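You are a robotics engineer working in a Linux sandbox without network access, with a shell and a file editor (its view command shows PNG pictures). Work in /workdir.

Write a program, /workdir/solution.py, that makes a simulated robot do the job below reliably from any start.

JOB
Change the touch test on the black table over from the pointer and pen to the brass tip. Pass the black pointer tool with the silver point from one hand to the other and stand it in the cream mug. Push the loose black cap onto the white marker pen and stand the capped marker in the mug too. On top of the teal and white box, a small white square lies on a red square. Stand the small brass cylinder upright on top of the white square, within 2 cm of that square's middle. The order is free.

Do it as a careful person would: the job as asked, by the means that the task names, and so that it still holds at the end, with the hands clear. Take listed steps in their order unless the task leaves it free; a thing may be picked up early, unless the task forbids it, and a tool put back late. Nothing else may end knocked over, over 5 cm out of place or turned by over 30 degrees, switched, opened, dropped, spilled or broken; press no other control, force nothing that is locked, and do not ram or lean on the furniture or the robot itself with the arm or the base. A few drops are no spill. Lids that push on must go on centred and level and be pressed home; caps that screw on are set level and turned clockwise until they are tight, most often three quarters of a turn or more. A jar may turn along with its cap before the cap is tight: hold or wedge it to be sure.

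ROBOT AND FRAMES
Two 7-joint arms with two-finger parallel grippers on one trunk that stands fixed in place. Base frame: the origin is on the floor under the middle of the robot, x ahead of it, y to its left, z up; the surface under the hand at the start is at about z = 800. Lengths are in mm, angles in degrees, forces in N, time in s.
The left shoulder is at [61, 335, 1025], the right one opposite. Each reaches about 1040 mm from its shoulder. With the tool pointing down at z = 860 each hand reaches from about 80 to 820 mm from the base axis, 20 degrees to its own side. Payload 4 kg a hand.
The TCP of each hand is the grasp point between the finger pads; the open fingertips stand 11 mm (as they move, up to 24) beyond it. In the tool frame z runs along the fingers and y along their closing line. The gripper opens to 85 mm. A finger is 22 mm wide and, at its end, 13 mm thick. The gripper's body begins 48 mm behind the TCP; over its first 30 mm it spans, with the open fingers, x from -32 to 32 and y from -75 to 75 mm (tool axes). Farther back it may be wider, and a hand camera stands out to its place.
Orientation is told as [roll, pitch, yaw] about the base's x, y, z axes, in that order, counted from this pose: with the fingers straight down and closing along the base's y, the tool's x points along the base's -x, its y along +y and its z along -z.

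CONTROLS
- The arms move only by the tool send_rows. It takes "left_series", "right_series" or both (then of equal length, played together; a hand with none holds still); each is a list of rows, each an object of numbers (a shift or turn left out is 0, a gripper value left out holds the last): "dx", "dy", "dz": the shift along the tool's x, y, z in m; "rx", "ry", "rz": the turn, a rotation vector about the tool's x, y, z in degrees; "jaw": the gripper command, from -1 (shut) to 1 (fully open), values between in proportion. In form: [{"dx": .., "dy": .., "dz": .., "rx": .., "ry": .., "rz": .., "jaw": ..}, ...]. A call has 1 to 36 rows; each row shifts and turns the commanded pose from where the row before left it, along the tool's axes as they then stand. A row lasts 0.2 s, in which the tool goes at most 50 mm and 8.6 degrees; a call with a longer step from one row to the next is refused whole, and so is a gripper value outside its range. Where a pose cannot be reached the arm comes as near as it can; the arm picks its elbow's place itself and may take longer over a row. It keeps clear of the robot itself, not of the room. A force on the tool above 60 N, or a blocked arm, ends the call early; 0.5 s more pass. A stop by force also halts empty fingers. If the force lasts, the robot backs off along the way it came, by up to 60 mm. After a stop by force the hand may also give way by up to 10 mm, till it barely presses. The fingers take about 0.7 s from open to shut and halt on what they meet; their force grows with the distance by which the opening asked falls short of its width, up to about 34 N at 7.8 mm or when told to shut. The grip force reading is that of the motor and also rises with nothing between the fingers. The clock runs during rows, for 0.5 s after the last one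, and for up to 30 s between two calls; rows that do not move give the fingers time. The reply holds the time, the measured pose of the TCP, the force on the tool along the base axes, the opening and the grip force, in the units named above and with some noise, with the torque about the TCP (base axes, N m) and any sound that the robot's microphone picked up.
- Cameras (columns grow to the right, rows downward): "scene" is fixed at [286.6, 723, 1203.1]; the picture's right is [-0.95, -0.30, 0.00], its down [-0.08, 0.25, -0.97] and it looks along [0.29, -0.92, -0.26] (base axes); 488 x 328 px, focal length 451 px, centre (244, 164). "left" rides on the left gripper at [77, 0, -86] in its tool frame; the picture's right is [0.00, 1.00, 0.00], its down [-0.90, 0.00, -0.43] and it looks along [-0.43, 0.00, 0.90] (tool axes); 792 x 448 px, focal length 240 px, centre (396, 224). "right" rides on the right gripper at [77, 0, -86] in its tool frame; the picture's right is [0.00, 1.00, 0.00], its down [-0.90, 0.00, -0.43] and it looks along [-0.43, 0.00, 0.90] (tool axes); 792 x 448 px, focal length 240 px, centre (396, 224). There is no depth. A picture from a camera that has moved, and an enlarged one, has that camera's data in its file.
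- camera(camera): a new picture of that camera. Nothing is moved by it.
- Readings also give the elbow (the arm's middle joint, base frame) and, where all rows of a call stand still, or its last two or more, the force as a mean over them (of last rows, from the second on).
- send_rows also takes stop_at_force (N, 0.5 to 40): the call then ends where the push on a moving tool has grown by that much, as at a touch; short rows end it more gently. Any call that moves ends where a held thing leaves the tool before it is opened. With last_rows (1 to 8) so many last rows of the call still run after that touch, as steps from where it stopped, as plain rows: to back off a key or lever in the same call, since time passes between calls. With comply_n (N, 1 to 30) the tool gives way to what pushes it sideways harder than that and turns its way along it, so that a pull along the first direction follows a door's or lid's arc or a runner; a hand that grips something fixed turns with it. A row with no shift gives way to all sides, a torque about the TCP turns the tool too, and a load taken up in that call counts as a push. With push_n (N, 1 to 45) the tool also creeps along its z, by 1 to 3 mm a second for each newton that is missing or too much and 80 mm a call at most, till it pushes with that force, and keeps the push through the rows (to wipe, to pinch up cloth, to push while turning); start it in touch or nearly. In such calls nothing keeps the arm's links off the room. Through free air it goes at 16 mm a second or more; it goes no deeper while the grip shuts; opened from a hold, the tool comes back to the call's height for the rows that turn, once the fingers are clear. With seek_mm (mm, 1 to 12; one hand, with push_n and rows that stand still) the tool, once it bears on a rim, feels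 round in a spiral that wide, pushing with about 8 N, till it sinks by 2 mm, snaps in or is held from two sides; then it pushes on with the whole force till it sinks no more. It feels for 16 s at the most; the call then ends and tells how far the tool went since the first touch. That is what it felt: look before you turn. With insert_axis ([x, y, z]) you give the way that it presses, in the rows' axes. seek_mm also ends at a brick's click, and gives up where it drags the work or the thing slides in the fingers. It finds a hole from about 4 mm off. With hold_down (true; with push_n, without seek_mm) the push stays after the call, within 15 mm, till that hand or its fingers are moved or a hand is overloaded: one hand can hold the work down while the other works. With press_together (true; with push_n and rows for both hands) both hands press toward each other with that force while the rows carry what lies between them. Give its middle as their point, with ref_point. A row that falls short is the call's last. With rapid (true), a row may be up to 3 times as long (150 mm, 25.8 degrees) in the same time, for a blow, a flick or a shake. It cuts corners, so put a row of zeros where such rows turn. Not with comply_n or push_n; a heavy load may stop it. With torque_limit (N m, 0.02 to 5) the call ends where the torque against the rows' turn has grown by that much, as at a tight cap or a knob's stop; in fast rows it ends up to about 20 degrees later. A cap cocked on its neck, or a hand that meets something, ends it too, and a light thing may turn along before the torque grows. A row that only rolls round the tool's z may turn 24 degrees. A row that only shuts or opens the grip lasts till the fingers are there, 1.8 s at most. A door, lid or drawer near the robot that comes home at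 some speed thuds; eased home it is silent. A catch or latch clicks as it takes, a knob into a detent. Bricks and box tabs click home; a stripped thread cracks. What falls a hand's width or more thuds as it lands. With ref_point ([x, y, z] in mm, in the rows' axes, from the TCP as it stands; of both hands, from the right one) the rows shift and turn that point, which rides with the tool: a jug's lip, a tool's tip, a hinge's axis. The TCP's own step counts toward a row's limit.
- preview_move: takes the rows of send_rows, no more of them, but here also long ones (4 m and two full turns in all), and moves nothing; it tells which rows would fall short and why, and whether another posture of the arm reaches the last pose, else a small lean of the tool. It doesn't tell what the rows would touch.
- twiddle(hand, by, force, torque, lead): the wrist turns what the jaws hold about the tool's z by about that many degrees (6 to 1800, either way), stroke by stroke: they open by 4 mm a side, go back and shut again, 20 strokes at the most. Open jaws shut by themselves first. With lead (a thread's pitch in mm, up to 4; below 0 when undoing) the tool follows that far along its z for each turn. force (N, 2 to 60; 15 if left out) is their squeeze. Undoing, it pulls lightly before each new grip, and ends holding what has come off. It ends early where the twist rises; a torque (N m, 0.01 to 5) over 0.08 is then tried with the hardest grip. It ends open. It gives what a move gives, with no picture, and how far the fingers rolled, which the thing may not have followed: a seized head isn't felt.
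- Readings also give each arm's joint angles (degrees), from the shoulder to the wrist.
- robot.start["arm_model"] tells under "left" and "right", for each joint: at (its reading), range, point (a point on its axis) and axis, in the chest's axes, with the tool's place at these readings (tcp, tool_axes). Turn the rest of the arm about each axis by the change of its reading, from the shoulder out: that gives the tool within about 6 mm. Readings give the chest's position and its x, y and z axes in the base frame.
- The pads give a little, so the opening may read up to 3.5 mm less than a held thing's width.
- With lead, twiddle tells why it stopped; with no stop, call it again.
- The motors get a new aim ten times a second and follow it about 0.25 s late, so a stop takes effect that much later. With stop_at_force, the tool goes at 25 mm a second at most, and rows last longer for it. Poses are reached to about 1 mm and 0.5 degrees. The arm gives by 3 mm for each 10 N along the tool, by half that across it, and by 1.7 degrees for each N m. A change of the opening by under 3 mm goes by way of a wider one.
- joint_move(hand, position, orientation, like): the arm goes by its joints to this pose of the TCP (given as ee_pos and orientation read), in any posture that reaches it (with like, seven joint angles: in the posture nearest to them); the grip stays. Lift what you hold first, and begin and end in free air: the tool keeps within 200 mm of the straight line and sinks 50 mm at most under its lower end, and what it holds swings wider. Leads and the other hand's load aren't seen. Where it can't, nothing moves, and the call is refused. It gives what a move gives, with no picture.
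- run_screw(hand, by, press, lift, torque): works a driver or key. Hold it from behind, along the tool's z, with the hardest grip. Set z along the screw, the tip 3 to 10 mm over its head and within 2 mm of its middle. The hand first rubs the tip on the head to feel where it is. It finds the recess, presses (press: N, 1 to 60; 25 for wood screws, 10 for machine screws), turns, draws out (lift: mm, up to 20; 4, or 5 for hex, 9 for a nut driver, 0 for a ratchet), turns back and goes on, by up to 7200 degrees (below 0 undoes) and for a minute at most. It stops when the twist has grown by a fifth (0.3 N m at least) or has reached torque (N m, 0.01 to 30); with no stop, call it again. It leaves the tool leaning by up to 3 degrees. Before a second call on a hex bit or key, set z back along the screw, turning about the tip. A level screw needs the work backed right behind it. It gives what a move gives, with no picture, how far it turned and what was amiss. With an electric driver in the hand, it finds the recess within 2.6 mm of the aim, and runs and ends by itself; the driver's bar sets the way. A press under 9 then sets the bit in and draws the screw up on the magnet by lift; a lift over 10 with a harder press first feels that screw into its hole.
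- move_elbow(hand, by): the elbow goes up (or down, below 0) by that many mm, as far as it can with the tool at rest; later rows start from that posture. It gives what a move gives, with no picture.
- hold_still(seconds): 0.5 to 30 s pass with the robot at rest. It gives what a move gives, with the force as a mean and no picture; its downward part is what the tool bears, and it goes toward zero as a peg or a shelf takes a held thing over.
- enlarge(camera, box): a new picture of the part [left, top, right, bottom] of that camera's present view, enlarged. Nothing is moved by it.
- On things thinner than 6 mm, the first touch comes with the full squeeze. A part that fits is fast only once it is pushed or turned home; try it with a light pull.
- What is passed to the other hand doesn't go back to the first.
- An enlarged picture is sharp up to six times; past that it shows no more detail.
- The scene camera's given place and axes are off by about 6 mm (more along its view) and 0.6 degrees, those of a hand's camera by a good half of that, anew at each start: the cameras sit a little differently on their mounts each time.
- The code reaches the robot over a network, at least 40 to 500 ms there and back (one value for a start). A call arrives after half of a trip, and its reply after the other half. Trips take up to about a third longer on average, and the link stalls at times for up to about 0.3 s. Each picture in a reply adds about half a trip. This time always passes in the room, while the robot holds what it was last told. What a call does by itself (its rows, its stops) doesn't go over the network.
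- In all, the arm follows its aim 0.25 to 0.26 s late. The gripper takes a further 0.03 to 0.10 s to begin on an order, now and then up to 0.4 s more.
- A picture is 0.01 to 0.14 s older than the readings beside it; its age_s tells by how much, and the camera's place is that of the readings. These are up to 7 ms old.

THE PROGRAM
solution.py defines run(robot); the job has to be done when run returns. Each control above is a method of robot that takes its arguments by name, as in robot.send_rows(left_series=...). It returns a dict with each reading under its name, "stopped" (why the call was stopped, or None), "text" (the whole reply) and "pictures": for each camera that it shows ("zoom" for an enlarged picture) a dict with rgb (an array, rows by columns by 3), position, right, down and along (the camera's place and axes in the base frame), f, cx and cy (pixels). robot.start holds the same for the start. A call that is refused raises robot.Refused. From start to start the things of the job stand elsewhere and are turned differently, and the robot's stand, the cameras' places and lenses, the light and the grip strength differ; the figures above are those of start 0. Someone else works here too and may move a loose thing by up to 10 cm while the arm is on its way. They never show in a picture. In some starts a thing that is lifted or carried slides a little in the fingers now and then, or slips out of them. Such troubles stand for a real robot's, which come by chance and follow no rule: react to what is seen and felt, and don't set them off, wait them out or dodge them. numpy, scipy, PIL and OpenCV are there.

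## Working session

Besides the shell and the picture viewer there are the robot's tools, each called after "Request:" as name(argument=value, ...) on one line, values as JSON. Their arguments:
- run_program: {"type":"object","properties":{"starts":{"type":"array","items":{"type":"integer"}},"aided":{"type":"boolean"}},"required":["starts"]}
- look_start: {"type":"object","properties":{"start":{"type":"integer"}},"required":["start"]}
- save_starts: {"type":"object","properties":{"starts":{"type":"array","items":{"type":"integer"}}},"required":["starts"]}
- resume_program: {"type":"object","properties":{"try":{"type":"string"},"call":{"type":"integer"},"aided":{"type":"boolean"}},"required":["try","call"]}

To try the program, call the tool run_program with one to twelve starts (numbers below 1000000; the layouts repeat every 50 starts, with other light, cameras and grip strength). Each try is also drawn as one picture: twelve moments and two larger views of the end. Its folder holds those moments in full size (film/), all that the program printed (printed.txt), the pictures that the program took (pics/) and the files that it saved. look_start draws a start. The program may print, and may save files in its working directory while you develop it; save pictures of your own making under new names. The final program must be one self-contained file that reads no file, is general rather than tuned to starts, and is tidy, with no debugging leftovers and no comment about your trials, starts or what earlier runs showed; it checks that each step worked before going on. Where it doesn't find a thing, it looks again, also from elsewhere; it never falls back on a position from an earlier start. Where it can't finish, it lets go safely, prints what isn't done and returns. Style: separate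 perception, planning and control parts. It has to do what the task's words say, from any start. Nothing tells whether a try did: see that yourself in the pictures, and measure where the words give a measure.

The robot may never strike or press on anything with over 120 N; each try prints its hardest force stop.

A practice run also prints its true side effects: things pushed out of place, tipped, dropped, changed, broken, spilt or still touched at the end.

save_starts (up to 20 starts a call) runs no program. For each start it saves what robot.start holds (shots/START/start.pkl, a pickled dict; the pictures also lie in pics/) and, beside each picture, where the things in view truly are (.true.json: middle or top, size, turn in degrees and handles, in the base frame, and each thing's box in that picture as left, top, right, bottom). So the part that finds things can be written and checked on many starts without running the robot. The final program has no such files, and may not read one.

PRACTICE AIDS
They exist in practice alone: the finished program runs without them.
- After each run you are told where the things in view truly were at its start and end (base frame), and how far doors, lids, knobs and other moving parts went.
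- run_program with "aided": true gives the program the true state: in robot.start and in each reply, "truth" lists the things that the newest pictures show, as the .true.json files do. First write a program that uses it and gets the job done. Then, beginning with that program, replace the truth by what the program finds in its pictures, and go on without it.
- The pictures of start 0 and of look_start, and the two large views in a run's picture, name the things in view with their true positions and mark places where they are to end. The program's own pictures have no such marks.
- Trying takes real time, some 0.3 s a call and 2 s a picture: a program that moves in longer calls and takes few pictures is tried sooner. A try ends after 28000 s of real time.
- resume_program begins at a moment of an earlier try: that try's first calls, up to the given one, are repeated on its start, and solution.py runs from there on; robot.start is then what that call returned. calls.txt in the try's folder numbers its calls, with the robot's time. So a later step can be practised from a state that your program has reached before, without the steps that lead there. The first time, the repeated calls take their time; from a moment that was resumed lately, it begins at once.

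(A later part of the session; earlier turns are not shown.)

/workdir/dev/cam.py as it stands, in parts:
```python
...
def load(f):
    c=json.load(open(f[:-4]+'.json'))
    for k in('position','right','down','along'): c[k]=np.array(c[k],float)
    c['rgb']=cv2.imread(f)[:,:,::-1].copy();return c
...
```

```bash
cd /workdir; cat parts/20_view.py parts/22_shapes.py
```

```text
# ======================================================================================
# Perception
# ======================================================================================

class View:
    """One picture with its camera, and where the hands were when it was taken."""

    def __init__(self, picture, hand, hands):
        self.rgb = np.ascontiguousarray(picture["rgb"], np.uint8)
        self.f, self.cx, self.cy = picture["f"], picture["cx"], picture["cy"]
        axes = np.column_stack([picture["right"], picture["down"], picture["along"]])
        self.given = make_pose(picture["position"], Rotation.from_matrix(axes).as_matrix())
        self.hand, self.hands = hand, hands
        self._edges = {}
        self.correct(np.eye(4))

    def correct(self, mount_error):
        self.pose = self.given @ mount_error
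        self.eye = self.pose[:3, 3]
        self._open = None

    def project(self, points):
        """Pixel indices of points; those behind the camera land far outside the picture."""
        p = (points - self.eye) @ self.pose[:3, :3]
        depth = np.maximum(p[..., 2:], 1e-2)
        return (self.f * p[..., :2] / depth + (self.cx - 0.5, self.cy - 0.5)).astype(np.float32)

    def on_level(self, pixels, z):
        """Where the rays through these pixels meet the height z."""
        flat = (np.asarray(pixels, float) + 0.5 - (self.cx, self.cy)) / self.f
        rays = np.concatenate([flat, np.ones_like(flat[..., :1])], -1) @ self.pose[:3, :3].T
        return self.eye + rays * (z - self.eye[2]) / rays[..., 2:]

    def pixel_size(self, point):
        return max((point - self.eye) @ self.pose[:3, 2], 1.0) / self.f

    def edges(self, level):
        """The edge field of the picture after halving it this many times."""
        if level not in self._edges:
            image = self.rgb
            for _ in range(level):
                image = cv2.pyrDown(image)
            self._edges[level] = edge_field(image)
        return self._edges[level]

    def open_area(self):
        """1 where the picture shows something other than the hands."""
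        if self._open is None:
            self._open = np.ones(self.rgb.shape[:2], np.uint8)
            for tool, opening in self.hands.values():
                for low, high in hand_boxes(opening):
                    corners = apply(tool, box_corners(low - 1, high + 1))
                    ahead = (corners - self.eye) @ self.pose[:3, 2] > 5
                    if ahead.sum() >= 3:
                        pixels = self.project(corners[ahead]).astype(np.int32)
                        cv2.fillConvexPoly(self._open, cv2.convexHull(pixels), 0)
            self._open[[0, 1, -2, -1]] = self._open[:, [0, 1, -2, -1]] = 0
        return self._open


def sample(image, pixels):
    """Interpolated image values at pixel indices of any shape; zero outside."""
    flat = pixels.reshape(-1, 2)
    rows = np.concatenate([flat, np.zeros((-len(flat) % 256, 2), np.float32)]).reshape(-1, 256, 2)
    values = cv2.remap(image, rows, None, cv2.INTER_LINEAR)
    return values.reshape((-1,) + image.shape[2:])[:len(flat)].reshape(pixels.shape[:-1] + image.shape[2:])


def level_grid(area, z, step):
    """Points of a level map over area = (x0, x1, y0, y1); rows go along x, columns along y."""
    x, y = np.meshgrid(np.arange(area[0], area[1], step), np.arange(area[2], area[3], step), indexing="ij")
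    return np.stack([x, y, np.full(x.shape, z)], -1)


def blur(image, sigma):
    return cv2.GaussianBlur(image, (0, 0), sigma)


# --- calibration of the hand cameras on the table's mottling ---------------------------

def table_pattern(view, points):
    """The table's mottling as a level map, and where that map is valid."""
    pixels = view.project(points)
    grey = np.log(sample(view.rgb, pixels).astype(np.float32).mean(-1) + 10)
    valid = (sample(view.open_area(), pixels) > 0) & (grey < np.log(170))
    valid &= (view.eye[2] - points[..., 2]) > 0.55 * np.linalg.norm(points - view.eye, axis=-1)
    valid = cv2.erode(valid.astype(np.uint8), np.ones((5, 5), np.uint8))
    return np.clip(blur(grey, 1.0) - blur(grey, 4.0), -0.08, 0.08), valid


def match_patches(first, second, reach, half=15):
    """Map indices of patches in the first pattern and of the same patches in the second."""
    (a, a_valid), (b, b_valid) = first, second
    both = cv2.erode(a_valid & b_valid, np.ones((2 * half + 1, 2 * half + 1), np.uint8))
    edge = half + reach
    matches = []
    for i in range(edge, a.shape[0] - edge, half + 5):
        for j in range(edge, a.shape[1] - edge, half + 5):
            if not both[i, j]:
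                continue
            likeness = cv2.matchTemplate(b[i - edge:i + edge + 1, j - edge:j + edge + 1],
                                         a[i - half:i + half + 1, j - half:j + half + 1], cv2.TM_CCOEFF_NORMED)
            u, v = np.unravel_index(likeness.argmax(), likeness.shape)
            if likeness[u, v] > 0.65 and 0 < min(u, v) and max(u, v) < 2 * reach:
                du, dv = [(c[0] - c[2]) / (2 * (c[0] - 2 * c[1] + c[2]) - 1e-9)
                          for c in (likeness[u - 1:u + 2, v], likeness[u, v - 1:v + 2])]
                matches.append((i, j, i + u + du - reach, j + v + dv - reach))
    return np.array(matches).reshape(-1, 4)


def calibrate(views, area=(200, 950, -550, 350), step=1.5):
    """Mount errors of both hand cameras that make all views agree on the table's pattern."""
    points = level_grid(area, TABLE_Z, step)
    errors = np.zeros(12)

    def mounts(values):
        return {hand: make_pose(v[:3], rotation(v[3:])) for hand, v in zip(HANDS, values.reshape(2, 6))}

    def set_mounts(values):
        poses = mounts(values)
        for view in views:
            view.correct(poses[view.hand])

    def pixels_of(view, indices):
        return view.project(points[0, 0] + step * np.pad(indices, ((0, 0), (0, 1))))

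    def disagreement(values):
        set_mounts(values)
        gaps = [(a.on_level(pa, TABLE_Z) - b.on_level(pb, TABLE_Z))[:, :2].ravel() for a, pa, b, pb in pairs]
        return np.concatenate(gaps + [values / np.tile([20, 20, 20, 2, 2, 2], 2)])

    for reach in (12, 4):
        set_mounts(errors)
        patterns = [table_pattern(view, points) for view in views]
        pairs = []
        for (a, first), (b, second) in itertools.combinations(zip(views, patterns), 2):
            found = match_patches(first, second, reach)
            if len(found) >= 5:
                pairs.append((a, pixels_of(a, found[:, :2]), b, pixels_of(b, found[:, 2:])))
        errors = least_squares(disagreement, errors, loss="cauchy", f_scale=reach / 10, max_nfev=30).x
    set_mounts(errors)
    return mounts(errors)


# --- what the things look like ---------------------------------------------------------

def ring(z, radius, facing, weight=1.0, count=16):
    """Outline samples (point, tangent, two face normals, weight) of a rim about the z axis."""
    radial = heading(np.arange(count) * 360.0 / count)
    return [(radius * n + z * Z, np.cross(Z, n), n, facing * Z, weight) for n in radial]


def edge(start, end, normals, count, weight=1.0):
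    """Outline samples of the straight edge between two faces."""
    start, end = np.array(start, float), np.array(end, float)
    return [(start + (end - start) * (k + 0.5) / count, unit(end - start), *normals, weight) for k in range(count)]


def lid(half_x, half_y, count):
    """Outline samples of a rectangular top face at z = 0."""
    corners = [(half_x, half_y, 0), (-half_x, half_y, 0), (-half_x, -half_y, 0), (half_x, -half_y, 0)]
    return [s for a, b in zip(corners, corners[1:] + corners[:1]) for s in edge(a, b, (Z, Z), count)]


def flanks(z0, r0, z1, r1, count, weight=1.0):
    """Samples (z, radius, slope, side, weight) of the two flanks of a cylinder or cone."""
    return [(z0 + (z1 - z0) * t, r0 + (r1 - r0) * t, (r1 - r0) / (z1 - z0), side, weight)
            for t in (np.arange(count) + 0.5) / count for side in (-1, 1)]


def on_axis(tint, *distances):
    return [(tint, (0, 0, z)) for z in distances]


def pointer_body():
    """Edges of the pointer's chamfered body and of the screws in its face."""
    section = np.array([(11, 8, 0), (7, 12, 0), (-7, 12, 0), (-11, 8, 0),
                        (-11, -8, 0), (-7, -12, 0), (7, -12, 0), (11, -8, 0)], float)
    normals = unit(np.cross(np.roll(section, -1, 0) - section, Z))
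    samples = []
    for k, corner in enumerate(section):
        following, normal = section[(k + 1) % 8], normals[k]
        samples += edge(corner + 3 * Z, corner + 66 * Z, (normals[k - 1], normal), 6, 0.7)
        samples += edge(0.75 * corner, 0.75 * following, (normal - Z, -Z), 2)
        samples += edge(corner + 3 * Z, following + 3 * Z, (normal - Z, normal), 2, 0.5)
        samples += edge(corner + 66 * Z, following + 66 * Z, (normal + Z, normal), 2, 0.5)
    face = turn(Y, 90)[:3, :3]
    for z in (14.5, 49.5):
        samples += [(face @ p + (11, 0, z), face @ t, X, X, w) for p, t, _, _, w in ring(0, 3.4, 1, 0.7, 6)]
    return samples


def ramp(value, zero, one):
    return np.clip((value - zero) / (one - zero), 0.0, 1.0)


TINTS = {
    "dark": lambda r, g, b: ramp(g, 190, 130) * ramp((r - b) / (r + b + 40), 0.25, 0.15),
    "white": lambda r, g, b: ramp(np.minimum(g, b + 40), 90, 150),
    "steel": lambda r, g, b: ramp(np.minimum(g, b + 20), 60, 120),
    "brass": lambda r, g, b: ramp((np.minimum(r, 1.2 * g) - b) / (r + b + 30), 0.08, 0.22),
    "red": lambda r, g, b: ramp(r - np.maximum(g, b), 8, 30),
}


class Shape:
    """A thing's outline and colours in its own frame; z runs from its back end to its front end."""

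    def __init__(self, name, length, radius, edges, limbs=(), tints=(), rests=(), solids=None):
        self.name, self.length, self.radius, self.rests = name, length, radius, rests
        self.points, self.tangents, self.normal_a, self.normal_b, self.weights = map(np.array, zip(*edges))
        self.limbs = np.array(limbs, float).reshape(-1, 5)
        self.tints = {name: np.array([p for t, p in tints if t == name], float) for name in sorted({t for t, _ in tints})}
        self.solids = solids or [(0.0, length, radius)]

    def middle(self, pose):
        return along(pose, self.length / 2)

    def outline(self, eyes):
        """Points, tangents and weights of the outline as seen from each eye (own frame)."""
        n = len(eyes)
        seen = [eyes @ normal.T > np.sum(normal * self.points, -1) for normal in (self.normal_a, self.normal_b)]
        z, radius, slope, side, weight = self.limbs.T
        cosine = (radius + slope * (eyes[:, 2:] - z)) / (np.hypot(eyes[:, :1], eyes[:, 1:2]) + 1e-6)
        radial = heading(bearing(eyes)[:, None] + side * np.degrees(np.arccos(np.clip(cosine, -1, 1))))
        points = np.concatenate([np.tile(self.points, (n, 1, 1)), radial * radius[:, None] + z[:, None] * Z], 1)
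        tangents = np.concatenate([np.tile(self.tangents, (n, 1, 1)), radial * slope[:, None] + Z], 1)
        weights = np.concatenate([(seen[0] | seen[1]) * self.weights, (np.abs(cosine) < 1) * weight], 1)
        return points, tangents, weights


@dataclass
class Rest:
    """A way to rest: the pose over the origin of the support, and how its look repeats with yaw."""
    pose: np.ndarray
    level: float
    period: float


def lying(length, radius, period=360):
    return Rest(make_pose((-length / 2, 0, radius), turn(Y, 90)[:3, :3] @ turn(Z, 180)[:3, :3]), radius, period)


def standing(length):
    return Rest(make_pose((0, 0, length), WORKING_AXES), length, 0)


def flat(height, period):
    return Rest(make_pose((0, 0, height)), height, period)


BARREL_END = 100.0
BARREL_EDGES = ring(0, 5.5, -1, 0.5) + ring(12.5, 8.3, 0) + ring(BARREL_END, 8.3, 0)
BARREL_LIMBS = flanks(4, 7.8, 12, 7.8, 2) + flanks(13, 8.5, 99, 8.5, 10)
BARREL_TINTS = on_axis("white", 22, 28, 34, 56, 78, 84, 90) + on_axis("dark", 3, 110)

POINTER = Shape("pointer", 118.0, 12.0, pointer_body() + ring(78.5, 7.5, 0, 0.5, 12),
                flanks(70, 8, 78, 8, 2) + flanks(80, 4, 99.5, 4, 4, 1.5) + flanks(99.5, 4, 118, 0.9, 4, 1.5),
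                on_axis("dark", 4, 26, 32, 38, 60) + on_axis("steel", 76, 88, 94, 100, 106),
                [lying(118, 11)], [(0, 70, 12.5), (70, 79, 8), (79, 118, 4)])
MARKER = Shape("marker", 129.0, 8.5, BARREL_EDGES + ring(122, 3, 1, 0.5, 8),
               BARREL_LIMBS + flanks(102, 6.3, 115.5, 6.3, 4, 1.5) + flanks(115.5, 6.3, 122, 3, 2, 1.5)
               + flanks(122, 1.7, 129, 0.8, 2), BARREL_TINTS, [lying(129, 8.5)], [(0, 100, 8.5), (100, 129, 6)])
CAPPED = Shape("capped marker", 142.0, 9.0, BARREL_EDGES + ring(142, 9, 1),
               BARREL_LIMBS + flanks(102, 9.1, 141, 9.1, 7, 1.5), BARREL_TINTS + on_axis("dark", 130),
               [lying(142, 8.8)])
CAP = Shape("cap", 42.0, 9.1, ring(0, 9.0, -1, 1.0, 24) + ring(42, 9.1, 1, 0.7, 24), flanks(1, 9.1, 42, 9.1, 7),
            on_axis("dark", 2, 14, 28, 40), [standing(42), lying(42, 9.1, 180)])
BRASS = Shape("brass cylinder", 40.0, 12.5, ring(0, 12.3, -1, 1.0, 24) + ring(40, 12.3, 1, 0.7, 24),
              flanks(1, 12.5, 39, 12.5, 6), on_axis("brass", 1, 8, 16, 24, 32), [standing(40), lying(40, 12.5, 180)])
MUG = Shape("mug", 95.0, 39.5, ring(0, 39.5, -1, 1.0, 36) + ring(0, 35.7, -1, 0.5, 36), flanks(5, 39.5, 85, 39, 6),
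            [("white", 37.5 * n) for n in heading(np.arange(0, 360, 30))], [standing(95)])
BOX = Shape("box", 0.0, 200.0, lid(111, 165, 16),
            tints=[("white", (x, y, 0)) for x in (-100, 0, 100) for y in (-150, -75, 75, 150)], rests=[flat(80, 180)])
RED_SQUARE = Shape("red square", 0.0, 28.0, lid(19.5, 19.5, 8),
                   tints=[("red", (x, y, 0)) for x in (-16.5, 16.5) for y in (-16.5, -8, 8, 16.5)]
                   + [("red", (x, y, 0)) for x in (-8, 8) for y in (-16.5, 16.5)], rests=[flat(12, 90)])
WHITE_SQUARE = Shape("white square", 0.0, 18.0, lid(12.3, 12.3, 8),
                     tints=[("white", (x, y, 0)) for x in (-9, 0, 9) for y in (-9, 0, 9)], rests=[flat(5, 90)])
```

```bash
cd /workdir; cat parts/24_fit.py; cat dev/lib.py dev/t_det.py dev/head.py
```

```text
# --- fitting shapes to pictures --------------------------------------------------------

def edge_field(rgb):
    """Edge direction (as cosine and sine of twice its angle) times a saturating strength."""
    image = blur(np.sqrt(rgb.astype(np.float32) + 15), 0.8)
    grey = image.mean(-1, keepdims=True)
    image = np.concatenate([grey, 0.35 * (image - grey)], -1)
    gx, gy = cv2.Sobel(image, cv2.CV_32F, 1, 0) / 8, cv2.Sobel(image, cv2.CV_32F, 0, 1) / 8
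    xx, yy, xy = (gx * gx).sum(-1), (gy * gy).sum(-1), (gx * gy).sum(-1)
    strength = np.sqrt(xx + yy) + 1e-6
    floor = 0.7 * blur(strength, 4.0) + 1.2 * np.median(strength)
    return np.stack([xx - yy, 2 * xy], -1) / (strength * (strength + floor))[..., None]


def doubled(du, dv):
    """Cosine and sine of twice the angle of the normal to the direction (du, dv)."""
    return np.stack([dv * dv - du * du, -2 * du * dv], -1) / (du * du + dv * dv + 1e-12)[..., None]


def tint_of(name, rgb):
    return TINTS[name](*np.moveaxis(rgb.astype(np.float32), -1, 0))


def view_score(shape, poses, view, grain, masked):
    """How well one view shows the shape at each pose (0 to 1), and the share of it in sight."""
    points, tangents, weights = shape.outline(apply(inverse(poses), [view.eye])[:, 0])
    points = apply(poses, points)
    pixels = view.project(points)
    steps = view.project(points + 0.5 * tangents @ np.swapaxes(poses[:, :3, :3], 1, 2)) - pixels
    level = int(np.clip(np.round(np.log2(grain / view.pixel_size(points[0, 0]))), 0, 4))
    fits = np.sum(sample(view.edges(level), pixels / 2 ** level) * doubled(steps[..., 0], steps[..., 1]), -1)
    area = view.open_area() if masked else np.ones(view.rgb.shape[:2], np.uint8)
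    shown = weights * sample(area, pixels)
    total = weights.sum(-1) + 1e-6
    score = np.sum(shown * fits, -1) / np.maximum(shown.sum(-1), 0.6 * total)
    for name, spots in shape.tints.items():
        pixels = view.project(apply(poses, spots))
        clear = sample(area, pixels).astype(np.float32)
        match = (np.sum(clear * tint_of(name, sample(view.rgb, pixels)), -1) + 0.1) / (clear.sum(-1) + 0.1)
        score = score * (0.3 + 0.7 * match)
    return score, shown.sum(-1) / total


def score_poses(shape, poses, views, grain, holder=None):
    """Joint score of poses; with a holder they are meant in that hand's tool frame."""
    scores = []
    for view in views:
        placed = view.hands[holder][0] @ poses if holder else poses
        scores.append(view_score(shape, placed, view, grain, masked=holder is None)[0])
    best_first = np.sort(scores, 0)[::-1]
    return best_first[:max(2, (len(views) + 1) // 2)].mean(0)


def fit_in_plane(shape, pose, views, plane, reach, spin, finest, holder=None):
    """The best pose near the given one that is shifted in a plane and turned about its normal."""
    local = inverse(plane) @ pose
    centres = np.zeros((1, 3))
    step, count = reach / 3, 3
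    while True:
        span = np.arange(-count, count + 1.0)
        offsets = np.stack(grid(span * step, span * step, span * spin * step / reach if spin else [0]), -1)
        trials = (centres[:, None] + offsets).reshape(-1, 3)
        poses = plane @ make_pose(trials * (1, 1, 0), rotation(trials[:, 2:] * Z)) @ local
        scores = score_poses(shape, poses, views, max(0.6 * step, finest), holder)
        order = np.argsort(-scores)
        if step <= finest:
            return poses[order[0]], float(scores[order[0]])
        centres, step, count = trials[order[:4]], step / 2, 1


def views_of(point, views, most=6):
    """The views that show a point best."""
    showing = [view for view in views if sample(view.open_area(), view.project(point[None]))[0]]
    return sorted(showing, key=lambda view: view.pixel_size(point))[:most]


def fit_resting(shape, pose, views, reach=6.0, finest=0.5):
    """Refine the pose of a thing that rests on a level support."""
    middle = shape.middle(pose)
    views = views_of(middle, views) or views_of(along(pose, shape.length), views)
    if not views:
        return pose, 0.0
    is_round = shape.length > 0 and abs(pose[2, 2]) > 0.9
    spin = 0.0 if is_round else np.degrees(reach / max(shape.length / 2, shape.radius))
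    return fit_in_plane(shape, pose, views, make_pose(middle), reach, spin, finest)


def propose(shape, rest, views, area, support, count, step=2.0):
    """Likely poses of a resting thing, by matching its top view to level maps of the views."""
    margin = max(shape.length / 2 if rest.period else 0, shape.radius) + 3 * step
    half = int(margin / step)
    points = level_grid(np.add(area, np.array([-1, 1, -1, 1]) * half * step), support + rest.level, step)
    maps, cover = 0.0, 0.0
    for view in views:
        shrink = int(np.clip(np.log2(step / view.pixel_size(points.mean((0, 1)))), 0, 2))
        pixels = view.project(points)
        rgb = sample(blur(view.rgb, 0.5 * 2 ** shrink), pixels)
        seen = cv2.erode(sample(view.open_area(), pixels), np.ones((3, 3), np.uint8)).astype(np.float32)[..., None]
        maps = maps + seen * np.dstack([edge_field(rgb)] + [tint_of(name, rgb) for name in shape.tints])
        cover = cover + seen
    maps = maps / (cover + 0.5)

    def respond(channel, spots, weights):
        kernel = np.zeros((2 * half + 1, 2 * half + 1), np.float32)
        np.add.at(kernel, tuple(np.round(spots[:, :2] / step).astype(int).T + half), weights)
        return cv2.filter2D(maps[..., channel], -1, blur(kernel, 0.6))[half:-half, half:-half]

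    spots, tangents, weights = (a[0] for a in shape.outline(apply(inverse(rest.pose), [1000 * Z])))
    yaws = np.arange(0, rest.period, np.degrees(3 * step / margin)) if rest.period else [0.0]
    responses = []
    for yaw in yaws:
        pose = turn(Z, yaw) @ rest.pose
        direction = tangents @ pose[:3, :3].T
        wanted = doubled(direction[:, 1], direction[:, 0]) * (weights / weights.sum())[:, None]
        response = sum(respond(k, apply(pose, spots), wanted[:, k]) for k in (0, 1))
        for k, tinted in enumerate(shape.tints.values()):
            response = response * (0.1 + respond(2 + k, apply(pose, tinted), 1 / len(tinted)))
        responses.append(response)
    best, best_yaw = np.max(responses, 0), np.argmax(responses, 0)
    poses = []
    for _ in range(count):
        i, j = np.unravel_index(best.argmax(), best.shape)
        place = points[i + half, j + half] - rest.level * Z
        poses.append(make_pose(place) @ turn(Z, yaws[best_yaw[i, j]]) @ rest.pose)
        cv2.circle(best, (int(j), int(i)), int(12 / step), -1.0, -1)
    return poses


def reversed_pose(shape, pose):
    """The same place with the two ends exchanged."""
    return pose @ make_pose(shape.length * Z) @ turn(X, 180)


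def search(shape, views, area, support=TABLE_Z, rests=None, count=6):
    """Candidates (pose, score) for a resting thing within an area, the best first."""
    found = []
    for rest in rests or shape.rests:
        for pose in propose(shape, rest, views, area, support, count):
            found.append(fit_resting(shape, pose, views, finest=1.0))
    return sorted(found, key=lambda candidate: -candidate[1])


def handle_bearing(mug, views):
    """The direction in which the mug's handle stands out."""
    bearings = np.arange(0, 360, 5.0)
    arch = [(52, 78), (62, 75), (69, 66), (72, 52), (66, 36)]
    foot = along(mug, MUG.length)
    points = np.stack([foot + r * heading(bearings) + z * Z for r, z in arch], 1)
    votes, cover = 0.0, 1.0
    for view in views:
        pixels = view.project(points)
        seen = sample(view.open_area(), pixels)
        votes = votes + np.sum(seen * (1 - tint_of("white", sample(view.rgb, pixels))), -1)
        cover = cover + seen.sum(-1)
    darkness = (votes + 0.5) / cover
    return bearings[np.argmin(darkness + 0.5 * (np.roll(darkness, 1) + np.roll(darkness, -1)))]


import glob,pickle,time,sys
src=''.join(open(f).read() for f in sorted(glob.glob('/workdir/parts/*.py')))
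exec(compile(src,'parts','exec'),globals())
np.set_printoptions(precision=2,suppress=True,linewidth=200)
def load_survey(d):
    S,T=pickle.load(open(d+'/shots.pkl','rb'))
    V=[]
    for tag,h,c,(p,R) in S:
        other=[s for s in S if s[0]==tag and s[1]!=h][0]
        v=View(c,h,{h:(make_pose(p,R),85.),OTHER[h]:(make_pose(*other[3]),85.)});v.tag=tag;V.append(v)
    return V,T
NAMES={'pointer':'black pointer tool','marker':'white marker pen','cap':'black marker cap','brass cylinder':'brass test cylinder','mug':'mug','box':'teal and white box','red square':'red test square','white square':'white square'}
def true_xy(shape,T):
    t=T[NAMES[shape.name]];c=np.array(t['centre'],float)
    if shape is MUG:c=c-17.8*heading(t['yaw'])
    return c[:2],t['yaw']+(90 if shape is MARKER else 0)
def draw(view,shape,pose,im=None,col=(0,255,0),k=1):
    if im is None: im=cv2.resize(view.rgb[:,:,::-1],None,fx=k,fy=k)
    p,t,w=shape.outline(apply(inverse(pose[None]),[view.eye])[:,0])
    for q in view.project(apply(pose,p[0][w[0]>0])):
        if abs(q).max()<1e4: cv2.circle(im,tuple(np.round((q+.5)*k-.5).astype(int).tolist()),1,col,-1)
    return im
from lib import *
cal=pickle.load(open('/workdir/dev/cal.pkl','rb'))
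tags=sys.argv[1].split(',')
for d in sorted(glob.glob('/workdir/runs/006_*')):
    V,T=load_survey(d)
    for v in V:v.correct(cal[d][v.hand])
    V=[v for v in V if v.tag in tags];out=d[-7:]+' ';t0=time.time()
    for sh,sup,area in((POINTER,800,(300,1000,-450,250)),(MARKER,800,(300,1000,-450,250)),(CAP,800,(300,1000,-450,250)),(BRASS,800,(300,1000,-450,250)),(MUG,800,(300,1000,-450,250)),(RED_SQUARE,880,(500,850,50,450))):
        f=search(sh,V,area,sup,sh.rests[:1])
        xy,yaw=true_xy(sh,T)
        err=[np.linalg.norm(sh.middle(p)[:2]-xy) for p,s in f]
        bad=[s for (p,s),e in zip(f,err) if e>25]
        out+=f'| {sh.name[:3]} {err[0]:.1f} {f[0][1]:.2f}/{max(bad+[0]):.2f} '
        if sh in(POINTER,MARKER):out+=f'{wrap(bearing(f[0][0][:3,2])-yaw):.0f} '
        if sh is MUG:out+=f'{wrap(handle_bearing(f[0][0],V)-yaw):.0f} '
    print(out,round(time.time()-t0))
import numpy as np, pickle, os
from scipy.spatial.transform import Rotation as Rot
np.set_printoptions(precision=2,suppress=True,linewidth=200)
R0=np.diag([-1.,1,-1])
def pose(r,h):
    return np.array(r[h+'_ee_pos'],float), Rot.from_euler('xyz',r[h+'_orientation'],degrees=True).as_matrix()@R0
def ori(yaw,tilt=0,az=0):
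    a=np.radians(az)
    return Rot.from_rotvec(np.radians(tilt)*np.array([np.sin(a),-np.cos(a),0])).as_matrix()@Rot.from_euler('z',yaw,degrees=True).as_matrix()@R0
def rpy(R): return [float(v) for v in Rot.from_matrix(R@R0).as_euler('xyz',degrees=True)]
def rows(p,R,p2,R2,jaw=None,step=45):
    rv=Rot.from_matrix(R.T@R2).as_rotvec()
    n=int(max(1,np.ceil(np.linalg.norm(p2-p)/step),np.ceil(np.degrees(np.linalg.norm(rv))/8)))
    out=[]
    for i in range(n):
        Ri=R@Rot.from_rotvec(rv*i/n).as_matrix()
        d=Ri.T@(p2-p)/n/1000
        r=np.degrees(rv/n)
        row=dict(dx=d[0],dy=d[1],dz=d[2],rx=r[0],ry=r[1],rz=r[2])
        if jaw is not None: row['jaw']=jaw
        out.append(row)
    return out
def extra(r):
    return [l for l in r['text'].split('\n') if not l.startswith(('left_','right_','chest','time_s'))]
```

View /workdir/start0/pics/000_scene.png

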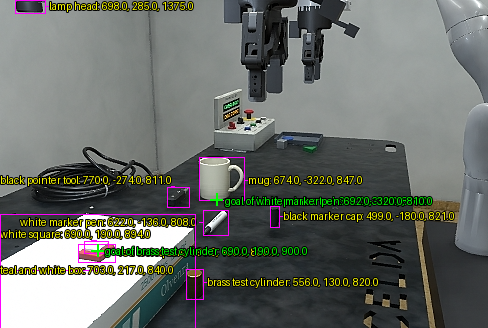

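```bash
cd /workdir; cat dev/mont.py dev/cam.py; cat solution.py; ls runs/005_start10 runs/005_start10/pics runs/006_start0 shots/0 shots/0/pics; python3 -c "
import pickle
s=pickle.load(open('shots/0/start.pkl','rb'))
print(s.keys()); print(s['arm_model'])
"
```

```text
import sys,cv2,numpy as np
def mont(files,cols,out,scale=1.0,label=True):
    ims=[cv2.imread(f) if isinstance(f,str) else f for f in files]
    h=max(i.shape[0] for i in ims);w=max(i.shape[1] for i in ims)
    rows=(len(ims)+cols-1)//cols
    M=np.zeros((rows*h,cols*w,3),np.uint8)
    for k,i in enumerate(ims):
        r,c=divmod(k,cols);M[r*h:r*h+i.shape[0],c*w:c*w+i.shape[1]]=i
        if label and isinstance(files[k],str): cv2.putText(M,files[k][-28:],(c*w+3,r*h+14),0,0.45,(0,255,255),1)
    if scale!=1: M=cv2.resize(M,None,fx=scale,fy=scale,interpolation=cv2.INTER_AREA if scale<1 else cv2.INTER_CUBIC)
    cv2.imwrite(out,M)
if __name__=='__main__':
    mont(sys.argv[4:],int(sys.argv[2]),sys.argv[1],float(sys.argv[3]))
import json,cv2,numpy as np
def load(f):
    c=json.load(open(f[:-4]+'.json'))
    for k in('position','right','down','along'): c[k]=np.array(c[k],float)
    c['rgb']=cv2.imread(f)[:,:,::-1].copy();return c
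def proj(c,P):
    d=np.asarray(P,float)-c['position'];z=d@c['along']
    return np.stack([c['cx']+c['f']*(d@c['right'])/z,c['cy']+c['f']*(d@c['down'])/z],-1)
def ray(c,u,v):
    d=c['along']+c['right']*(u-c['cx'])/c['f']+c['down']*(v-c['cy'])/c['f'];return d/np.linalg.norm(d)
def onz(c,u,v,z):
    d=ray(c,u,v);return c['position']+d*(z-c['position'][2])/d[2]
def tri(obs):
    A=np.zeros((3,3));b=np.zeros(3)
    for c,u,v in obs:
        d=ray(c,u,v);M=np.eye(3)-np.outer(d,d);A+=M;b+=M@c['position']
    return np.linalg.solve(A,b)
def rect(c,x0,x1,y0,y1,z,res=1.):
    X,Y=np.meshgrid(np.arange(x1,x0,-res),np.arange(y1,y0,-res),indexing='ij')
    uv=(proj(c,np.stack([X,Y,np.full_like(X,z)],-1))-.5).astype(np.float32)
    return cv2.remap(c['rgb'],uv[...,0],uv[...,1],cv2.INTER_CUBIC)
import numpy as np, pickle, os
from scipy.spatial.transform import Rotation as Rot
np.set_printoptions(precision=2,suppress=True,linewidth=200)
R0=np.diag([-1.,1,-1])
def pose(r,h):
    return np.array(r[h+'_ee_pos'],float), Rot.from_euler('xyz',r[h+'_orientation'],degrees=True).as_matrix()@R0
def ori(yaw,tilt=0,az=0):
    a=np.radians(az)
    return Rot.from_rotvec(np.radians(tilt)*np.array([np.sin(a),-np.cos(a),0])).as_matrix()@Rot.from_euler('z',yaw,degrees=True).as_matrix()@R0
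def rpy(R): return [float(v) for v in Rot.from_matrix(R@R0).as_euler('xyz',degrees=True)]
def rows(p,R,p2,R2,jaw=None,step=45):
    rv=Rot.from_matrix(R.T@R2).as_rotvec()
    n=int(max(1,np.ceil(np.linalg.norm(p2-p)/step),np.ceil(np.degrees(np.linalg.norm(rv))/8)))
    out=[]
    for i in range(n):
        Ri=R@Rot.from_rotvec(rv*i/n).as_matrix()
        d=Ri.T@(p2-p)/n/1000
        r=np.degrees(rv/n)
        row=dict(dx=d[0],dy=d[1],dz=d[2],rx=r[0],ry=r[1],rz=r[2])
        if jaw is not None: row['jaw']=jaw
        out.append(row)
    return out
def extra(r):
    return [l for l in r['text'].split('\n') if not l.startswith(('left_','right_','chest','time_s'))]
def run(robot):
    r=robot.start
    T={t['name']:t for t in r['truth']}
    cmd={h:pose(r,h) for h in('left','right')}
    shots=[('start',h,r['pictures'][h],pose(r,h)) for h in ('left','right')]
    def go(**tg):
        nonlocal r
        rs={h:rows(*cmd[h],np.array(p,float),R) for h,(p,R) in tg.items()}
        n=max(len(x) for x in rs.values())+1
        r=robot.send_rows(**{h+'_series':x+[{'dx':0}]*(n-len(x)) for h,x in rs.items()})
        for h,(p,R) in tg.items():
            cmd[h]=(np.array(p,float),R)
            print(h,p,pose(r,h)[0]-p,r[h+'_joint angles'],[e for e in extra(r) if 'allow' not in e])
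    def shot(tag,h,box=None):
        x=robot.camera(camera=h) if box is None else robot.enlarge(camera=h,box=box)
        for t in x['truth']: T[t['name']]=t
        shots.append((tag,h,x['pictures'][h if box is None else 'zoom'],pose(r,h)))
    go(left=([380,170,1040],ori(90)),right=([380,-200,1040],ori(-90)))
    shot('mid','left');shot('mid','right')
    go(left=([360,110,1040],ori(180,25,-20)),right=([360,-220,1040],ori(-180,25,10)))
    for h in('left','right'): shot('near',h);shot('nearz',h,[198,56,594,280])
    go(left=([600,40,1020],ori(170,35,-25)),right=([620,-230,1020],ori(-180,35,10)))
    for h in('left','right'): shot('far',h);shot('farz',h,[198,56,594,280])
    pickle.dump((shots,T),open('shots.pkl','wb'))
runs/005_start10:
calls.txt
film
film.png
pics
printed.txt
solution.py

runs/005_start10/pics:
000_left.json
000_left.png
000_right.json
000_right.png
000_scene.json
000_scene.png
008_left.json
008_left.png
009_zoom.json
009_zoom.png
014_left.json
014_left.png
015_zoom.json
015_zoom.png
021_right.json
021_right.png
022_zoom.json
022_zoom.png
027_right.json
027_right.png
028_zoom.json
028_zoom.png
031_left.json
031_left.png
032_zoom.json
032_zoom.png
033_right.json
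033_right.png
034_zoom.json
034_zoom.png
036_left.json
036_left.png
037_zoom.json
037_zoom.png
038_right.json
038_right.png
040_zoom.json
040_zoom.png
063_left.json
063_left.png
064_zoom.json
064_zoom.png
073_left.json
073_left.png
074_zoom.json
074_zoom.png
078_left.json
078_left.png
079_zoom.json
079_zoom.png
080_right.json
080_right.png
081_zoom.json
081_zoom.png

runs/006_start0:
calls.txt
film
film.png
pics
printed.txt
shots.pkl
solution.py

shots/0:
pics
start.pkl

shots/0/pics:
000_left.json
000_left.png
000_left.true.json
000_right.json
000_right.png
000_right.true.json
000_scene.json
000_scene.png
000_scene.true.json
dict_keys(['stopped', 'text', 'time_s', 'left_ee_pos', 'left_orientation', 'left_ft_force', 'left_moment', 'left_gripper_width', 'left_grip_force', 'left_joint angles', 'left_elbow', 'right_ee_pos', 'right_orientation', 'right_ft_force', 'right_moment', 'right_gripper_width', 'right_grip_force', 'right_joint angles', 'right_elbow', 'chest position', 'chest axes', 'pictures', 'arm_model'])
{'left': {'at': [6.24, 17.52, -29.99, 71.48, 8.67, 93.19, 145.43], 'range': [[-175.0, 175.0], [-126.0, 126.0], [-175.0, 175.0], [2.0, 145.0], [-175.0, 175.0], [-117.0, 117.0], [-175.0, 175.0]], 'point': [[60.0, 330.0, -128.4], [60.6, 335.3, 0.0], [124.2, 334.8, 200.6], [183.6, 322.8, 402.2], [351.3, 199.5, 414.8], [438.3, 139.3, 420.7], [438.2, 139.2, 253.2]], 'axis': [[0.0, 0.0, -1.0], [0.1086, 0.9941, 0.0], [0.2993, -0.0327, 0.9536], [0.5679, 0.8092, -0.1505], [0.8221, -0.5666, 0.0558], [0.5675, 0.8234, 0.0], [0.0001, 0.0, -1.0]], 'slides': [False, False, False, False, False, False, False], 'tcp': [438.2, 139.2, 111.2], 'tool_axes': [[-1.0, 0.0, -0.0001], [0.0, 1.0, 0.0], [0.0001, 0.0, -1.0]]}, 'right': {'at': [-47.08, 28.02, -81.89, 80.96, 27.84, 94.12, 148.44],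 'range': [[-175.0, 175.0], [-126.0, 126.0], [-175.0, 175.0], [2.0, 145.0], [-175.0, 175.0], [-117.0, 117.0], [-175.0, 175.0]], 'point': [[60.0, -330.0, -128.4], [56.1, -333.7, 0.0], [118.7, -410.4, 185.7], [182.9, -478.1, 374.4], [356.9, -364.6, 392.6], [446.8, -309.2, 400.4], [447.0, -309.1, 232.9]], 'axis': [[0.0, 0.0, 1.0], [0.7323, 0.6809, 0.0], [-0.3199, 0.344, -0.8828], [-0.4918, 0.7361, 0.4651], [-0.85, -0.5217, -0.0732], [-0.5231, 0.8523, -0.0007], [-0.0015, -0.0001, 1.0]], 'slides': [False, False, False, False, False, False, False], 'tcp': [447.2, -309.0, 90.9], 'tool_axes': [[-1.0, 0.0003, -0.0015], [0.0003, 1.0, 0.0001], [0.0015, 0.0001, -1.0]]}}
```

View /workdir/runs/005_start10/film.png

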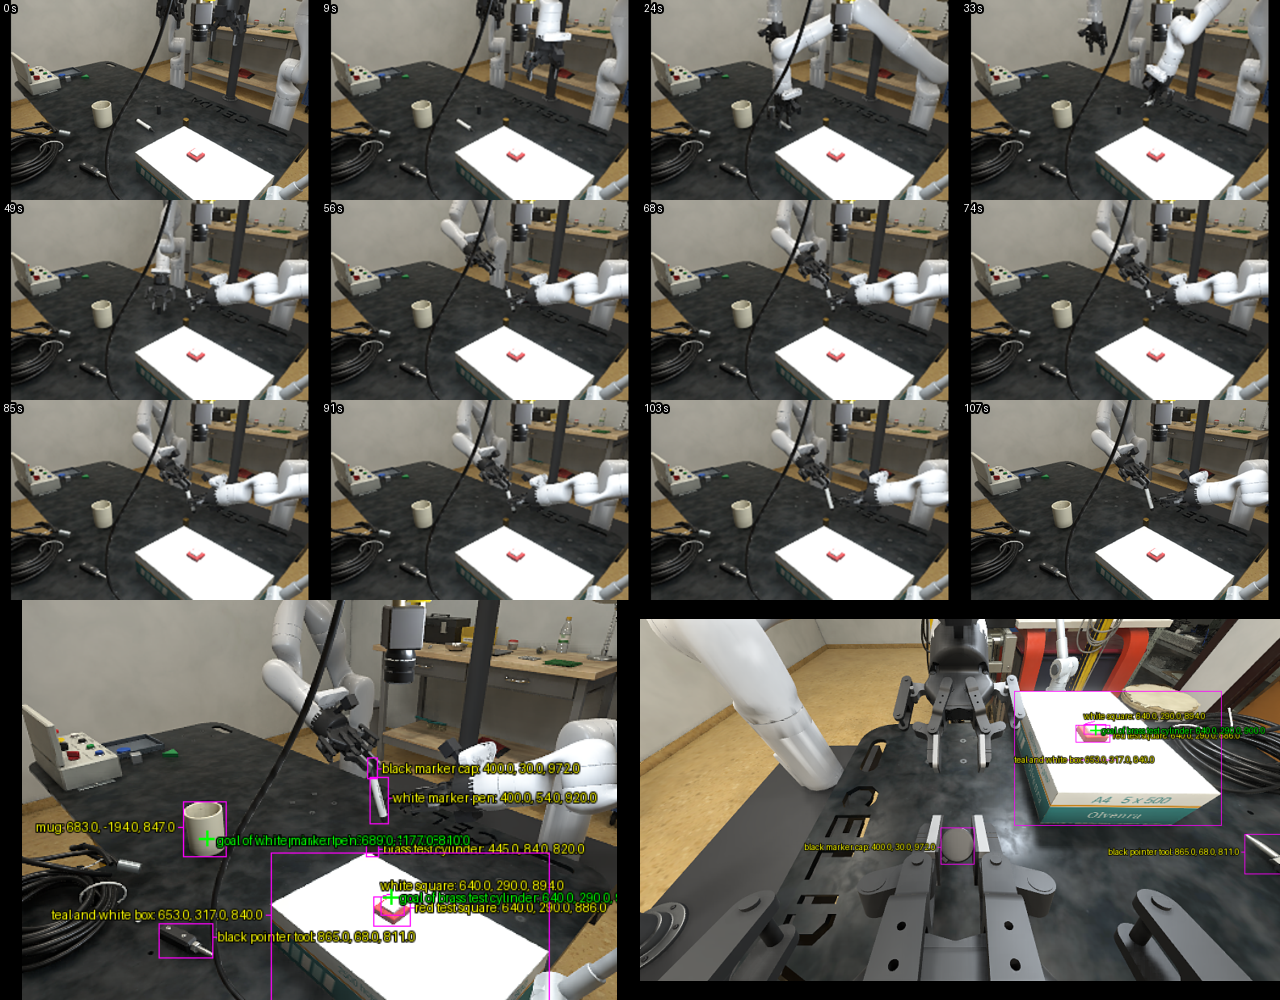

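```bash
cd /workdir; cat runs/005_start10/solution.py | sed -n 25,200p; python3 - <<'E'
import json,glob
for k in range(30):
    T={}
    for f in glob.glob(f'shots/{k}/pics/*.true.json'):
        d=json.load(open(f))
        for t in (d if isinstance(d,list) else d.get('things',d)): T[t['name']]=t
    def g(n):
        t=T.get(n)
        return '   -   ' if t is None else f"({t['centre'][0]:.0f},{t['centre'][1]:.0f},{t['yaw']:.0f})"
    print(k,'P',g('black pointer tool'),'B',g('brass test cylinder'),'M',g('mug'),'mk',g('white marker pen'),'c',g('black marker cap'),'sq',g('red test square'))
E
```

```text
RT=np.diag([1.,-1,-1])
def run(robot):
    r=robot.start
    T={t['name']:t for t in r['truth']}
    def show(tag,h):
        p,R=pose(r,h)
        print(tag,h,'t',r['time_s'],'p',p,'F',r['left_ft_force'],r['right_ft_force'],'w',r[h+'_gripper_width'],r[h+'_grip_force'],'q',r[h+'_joint angles'],r['stopped'],[e for e in extra(r) if 'allow' not in e])
    def go(h,p2,R2=None,jaw=None,step=40,**kw):
        nonlocal r
        p,R=pose(r,h)
        if R2 is None:R2=R
        p2=np.array(p2,float)
        r=robot.send_rows(**{h+'_series':rows(p,R,p2,R2,jaw,step)+[{'dx':0}]*2},**kw)
        show(str(p2),h)
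    def jaw(h,v):
        nonlocal r
        r=robot.send_rows(**{h+'_series':[{'jaw':v}]+[{'dx':0}]*2}); show('jaw',h)
    def look(h,pt=None,half=100):
        if pt is None: x=robot.camera(camera=h)
        else:
            c=robot.camera(camera=h)['pictures'][h]
            d=np.array(pt)-c['position']
            u=c['cx']+c['f']*d@c['right']/(d@c['along']);v=c['cy']+c['f']*d@c['down']/(d@c['along'])
            x=robot.enlarge(camera=h,box=[int(u-half),int(max(0,v-half*.6)),int(u+half),int(v+half*.6)])
        print('   truth',[(t['name'],t['centre'],t['yaw'],t['tilt']) for t in x['truth'] if 'marker' in t['name']])
    m=np.array(T['white marker pen']['centre'],float); c=np.array(T['black marker cap']['centre'],float)
    go('left',[400,200,1050],ori(120));go('left',[400,200,1050],ori(240))
    go('right',[400,-300,1050],ori(-120));go('right',[400,-300,1050],ori(-180))
    Rm=ori(268)
    go('left',[m[0],m[1]-5,900],Rm,jaw=0); look('left',m,120)
    go('left',[m[0],m[1]-5,826],Rm,stop_at_force=5)
    jaw('left',-1)
    go('left',[m[0],m[1]-5,920],Rm); look('left',pose(r,'left')[0]+[0,10,-17],200)
    RL=ori(90,65,-90)
    go('left',[400,80,920],ori(180,20,-90)); go('left',[400,80,920],RL)
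    Rc=ori(-180+40,40,40)
    g=np.array([c[0],c[1],833.]);pc=g-Rc[:,2]*9
    go('right',pc-Rc[:,2]*90,Rc,jaw=0); look('right',c,60)
    go('right',pc,Rc,stop_at_force=5); jaw('right',-1)
    go('right',pc+[0,0,100]); look('right',g+[0,0,100],80)
    pl,Rl=pose(r,'left'); a=Rl[:,0]
    nib=pl+Rl[:,2]*17.5+a*69.5
    RR=ori(-90,65,90)
    def tcp(gap): return nib+a*(gap+33)-RR[:,2]*9
    go('right',tcp(15)+[0,-70,0],RR); look('left',nib,200); look('right',nib,200)
    go('right',tcp(10),RR); look('left',nib,100); look('right',nib,100)
    for gap in list(range(0,-20,-5))+list(np.arange(-20,-40,-1.5)):
        go('right',tcp(gap),RR)
        if np.linalg.norm(r['right_ft_force'])>35: break
    look('left',nib,100)
    p,_=pose(r,'right')
    for k in range(1,8):
        go('right',p+a*k*2,RR)
        if np.array(r['right_ft_force'])@a<-3: break
    look('left',nib,100)
    jaw('left',0); go('left',pl-Rl[:,2]*80); look('left',pl,200); look('right',pl,200)
    r=robot.hold_still(seconds=1);show('hold','right')
0 P (770,-274,-89) B (556,130,112) M (674,-322,-173) mk (622,-136,-2) c (499,-180,0) sq (690,190,0)
1 P (943,80,108) B (780,-66,-16) M (581,-302,-143) mk (622,-86,-2) c (499,-130,0) sq (690,240,0)
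2 P (850,-12,68) B (497,126,133) M (722,-83,-174) mk (572,-136,-2) c (449,-180,0) sq (640,190,0)
3 P (868,-35,28) B (505,-74,128) M (643,-187,88) mk (572,-86,-2) c (449,-130,0) sq (640,240,0)
4 P (840,108,-122) B (667,96,-145) M (627,-197,-57) mk (572,-36,-2) c (449,-80,0) sq (640,290,0)
5 P (506,-45,74) B (639,58,85) M (582,-223,-94) mk (572,-36,-2) c (449,-80,0) sq    -   
6 P (796,-56,-100) B (860,-5,31) M (629,-249,94) mk (622,-86,-2) c (499,-130,0) sq (690,240,0)
7 P (741,-47,8) B (449,126,-136) M (661,-174,-1) mk (572,-136,-2) c (449,-180,0) sq (640,190,0)
8 P (902,-41,85) B (707,1,-82) M (760,-180,-90) mk (572,-136,-2) c (449,-180,0) sq (640,190,0)
9 P (907,-27,-103) B (439,-52,-87) M (729,-199,116) mk (572,-136,-2) c (449,-180,0) sq (640,190,0)
10 P (865,68,106) B (445,84,179) M (683,-194,-110) mk (572,-36,-2) c (449,-80,0) sq (640,290,0)
11 P (559,-100,108) B (771,-32,96) M (716,-131,-108) mk (622,-136,-2) c (499,-180,0) sq    -   
12 P (653,52,168) B (483,51,-39) M (725,-102,45) mk (622,-86,-2) c (499,-130,0) sq (690,240,0)
13 P (919,24,-33) B (828,-87,123) M (780,-278,144) mk (622,-86,-2) c (499,-130,0) sq    -   
14 P (802,1,-84) B (497,192,180) M (569,-252,-10) mk (572,-86,-2) c (449,-130,0) sq (640,240,0)
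15 P (474,-90,57) B (676,-162,-157) M (641,-336,70) mk (572,-136,-2) c (449,-180,0) sq (640,190,0)
16 P (594,-34,4) B (440,-92,22) M (580,-333,146) mk (572,-136,-2) c (449,-180,0) sq (640,190,0)
17 P (775,33,175) B (614,-91,-25) M (705,-129,-92) mk (572,-86,-2) c (449,-130,0) sq (640,240,0)
18 P (753,-99,-129) B (466,132,68) M (641,-76,95) mk (572,-86,-2) c (449,-130,0) sq (640,240,0)
19 P (697,-6,-175) B (369,44,5) M (732,-305,-28) mk (572,-136,-2) c (449,-180,0) sq (640,190,0)
20 P (851,-56,151) B (674,-15,180) M (731,-237,-45) mk (572,-136,-2) c (449,-180,0) sq (640,190,0)
21 P (837,11,107) B (417,-21,-116) M (552,-328,-80) mk (572,-136,-2) c (449,-180,0) sq (640,190,0)
22 P (675,7,18) B (775,26,14) M (696,-170,158) mk (572,-86,-2) c (449,-130,0) sq (640,240,0)
23 P (740,-9,27) B (454,-147,-177) M (730,-209,20) mk (622,-136,-2) c (499,-180,0) sq (690,190,0)
24 P (909,-28,89) B (683,-40,-154) M (712,-180,-119) mk (572,-136,-2) c (449,-180,0) sq (640,190,0)
25 P (708,-72,-48) B (793,70,-33) M (620,-242,90) mk (572,-86,-2) c (449,-130,0) sq (640,240,0)
26 P (912,-45,-158) B (494,38,-108) M (711,-204,-20) mk (572,-136,-2) c (449,-180,0) sq (640,190,0)
27 P (826,69,-114) B (775,-122,143) M (675,-118,122) mk (572,-86,-2) c (449,-130,0) sq (640,240,0)
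28 P (902,-16,-170) B (517,-19,96) M (789,-231,-172) mk (622,-86,-2) c (499,-130,0) sq (690,240,0)
29 P (627,-57,82) B (516,-176,-26) M (747,-227,-6) mk (572,-136,-2) c (449,-180,0) sq (640,190,0)
```

```bash
cd /workdir; ls runs/005_start10/film; python3 dev/mont.py dev/m1.png 2 1.0 shots/2/pics/000_left.png shots/2/pics/000_right.png runs/005_start10/pics/038_right.png runs/005_start10/pics/036_left.png
```

```text
00_0s.png
01_9s.png
02_24s.png
03_33s.png
04_49s.png
05_56s.png
06_68s.png
07_74s.png
08_85s.png
09_91s.png
10_103s.png
11_107s.png
```

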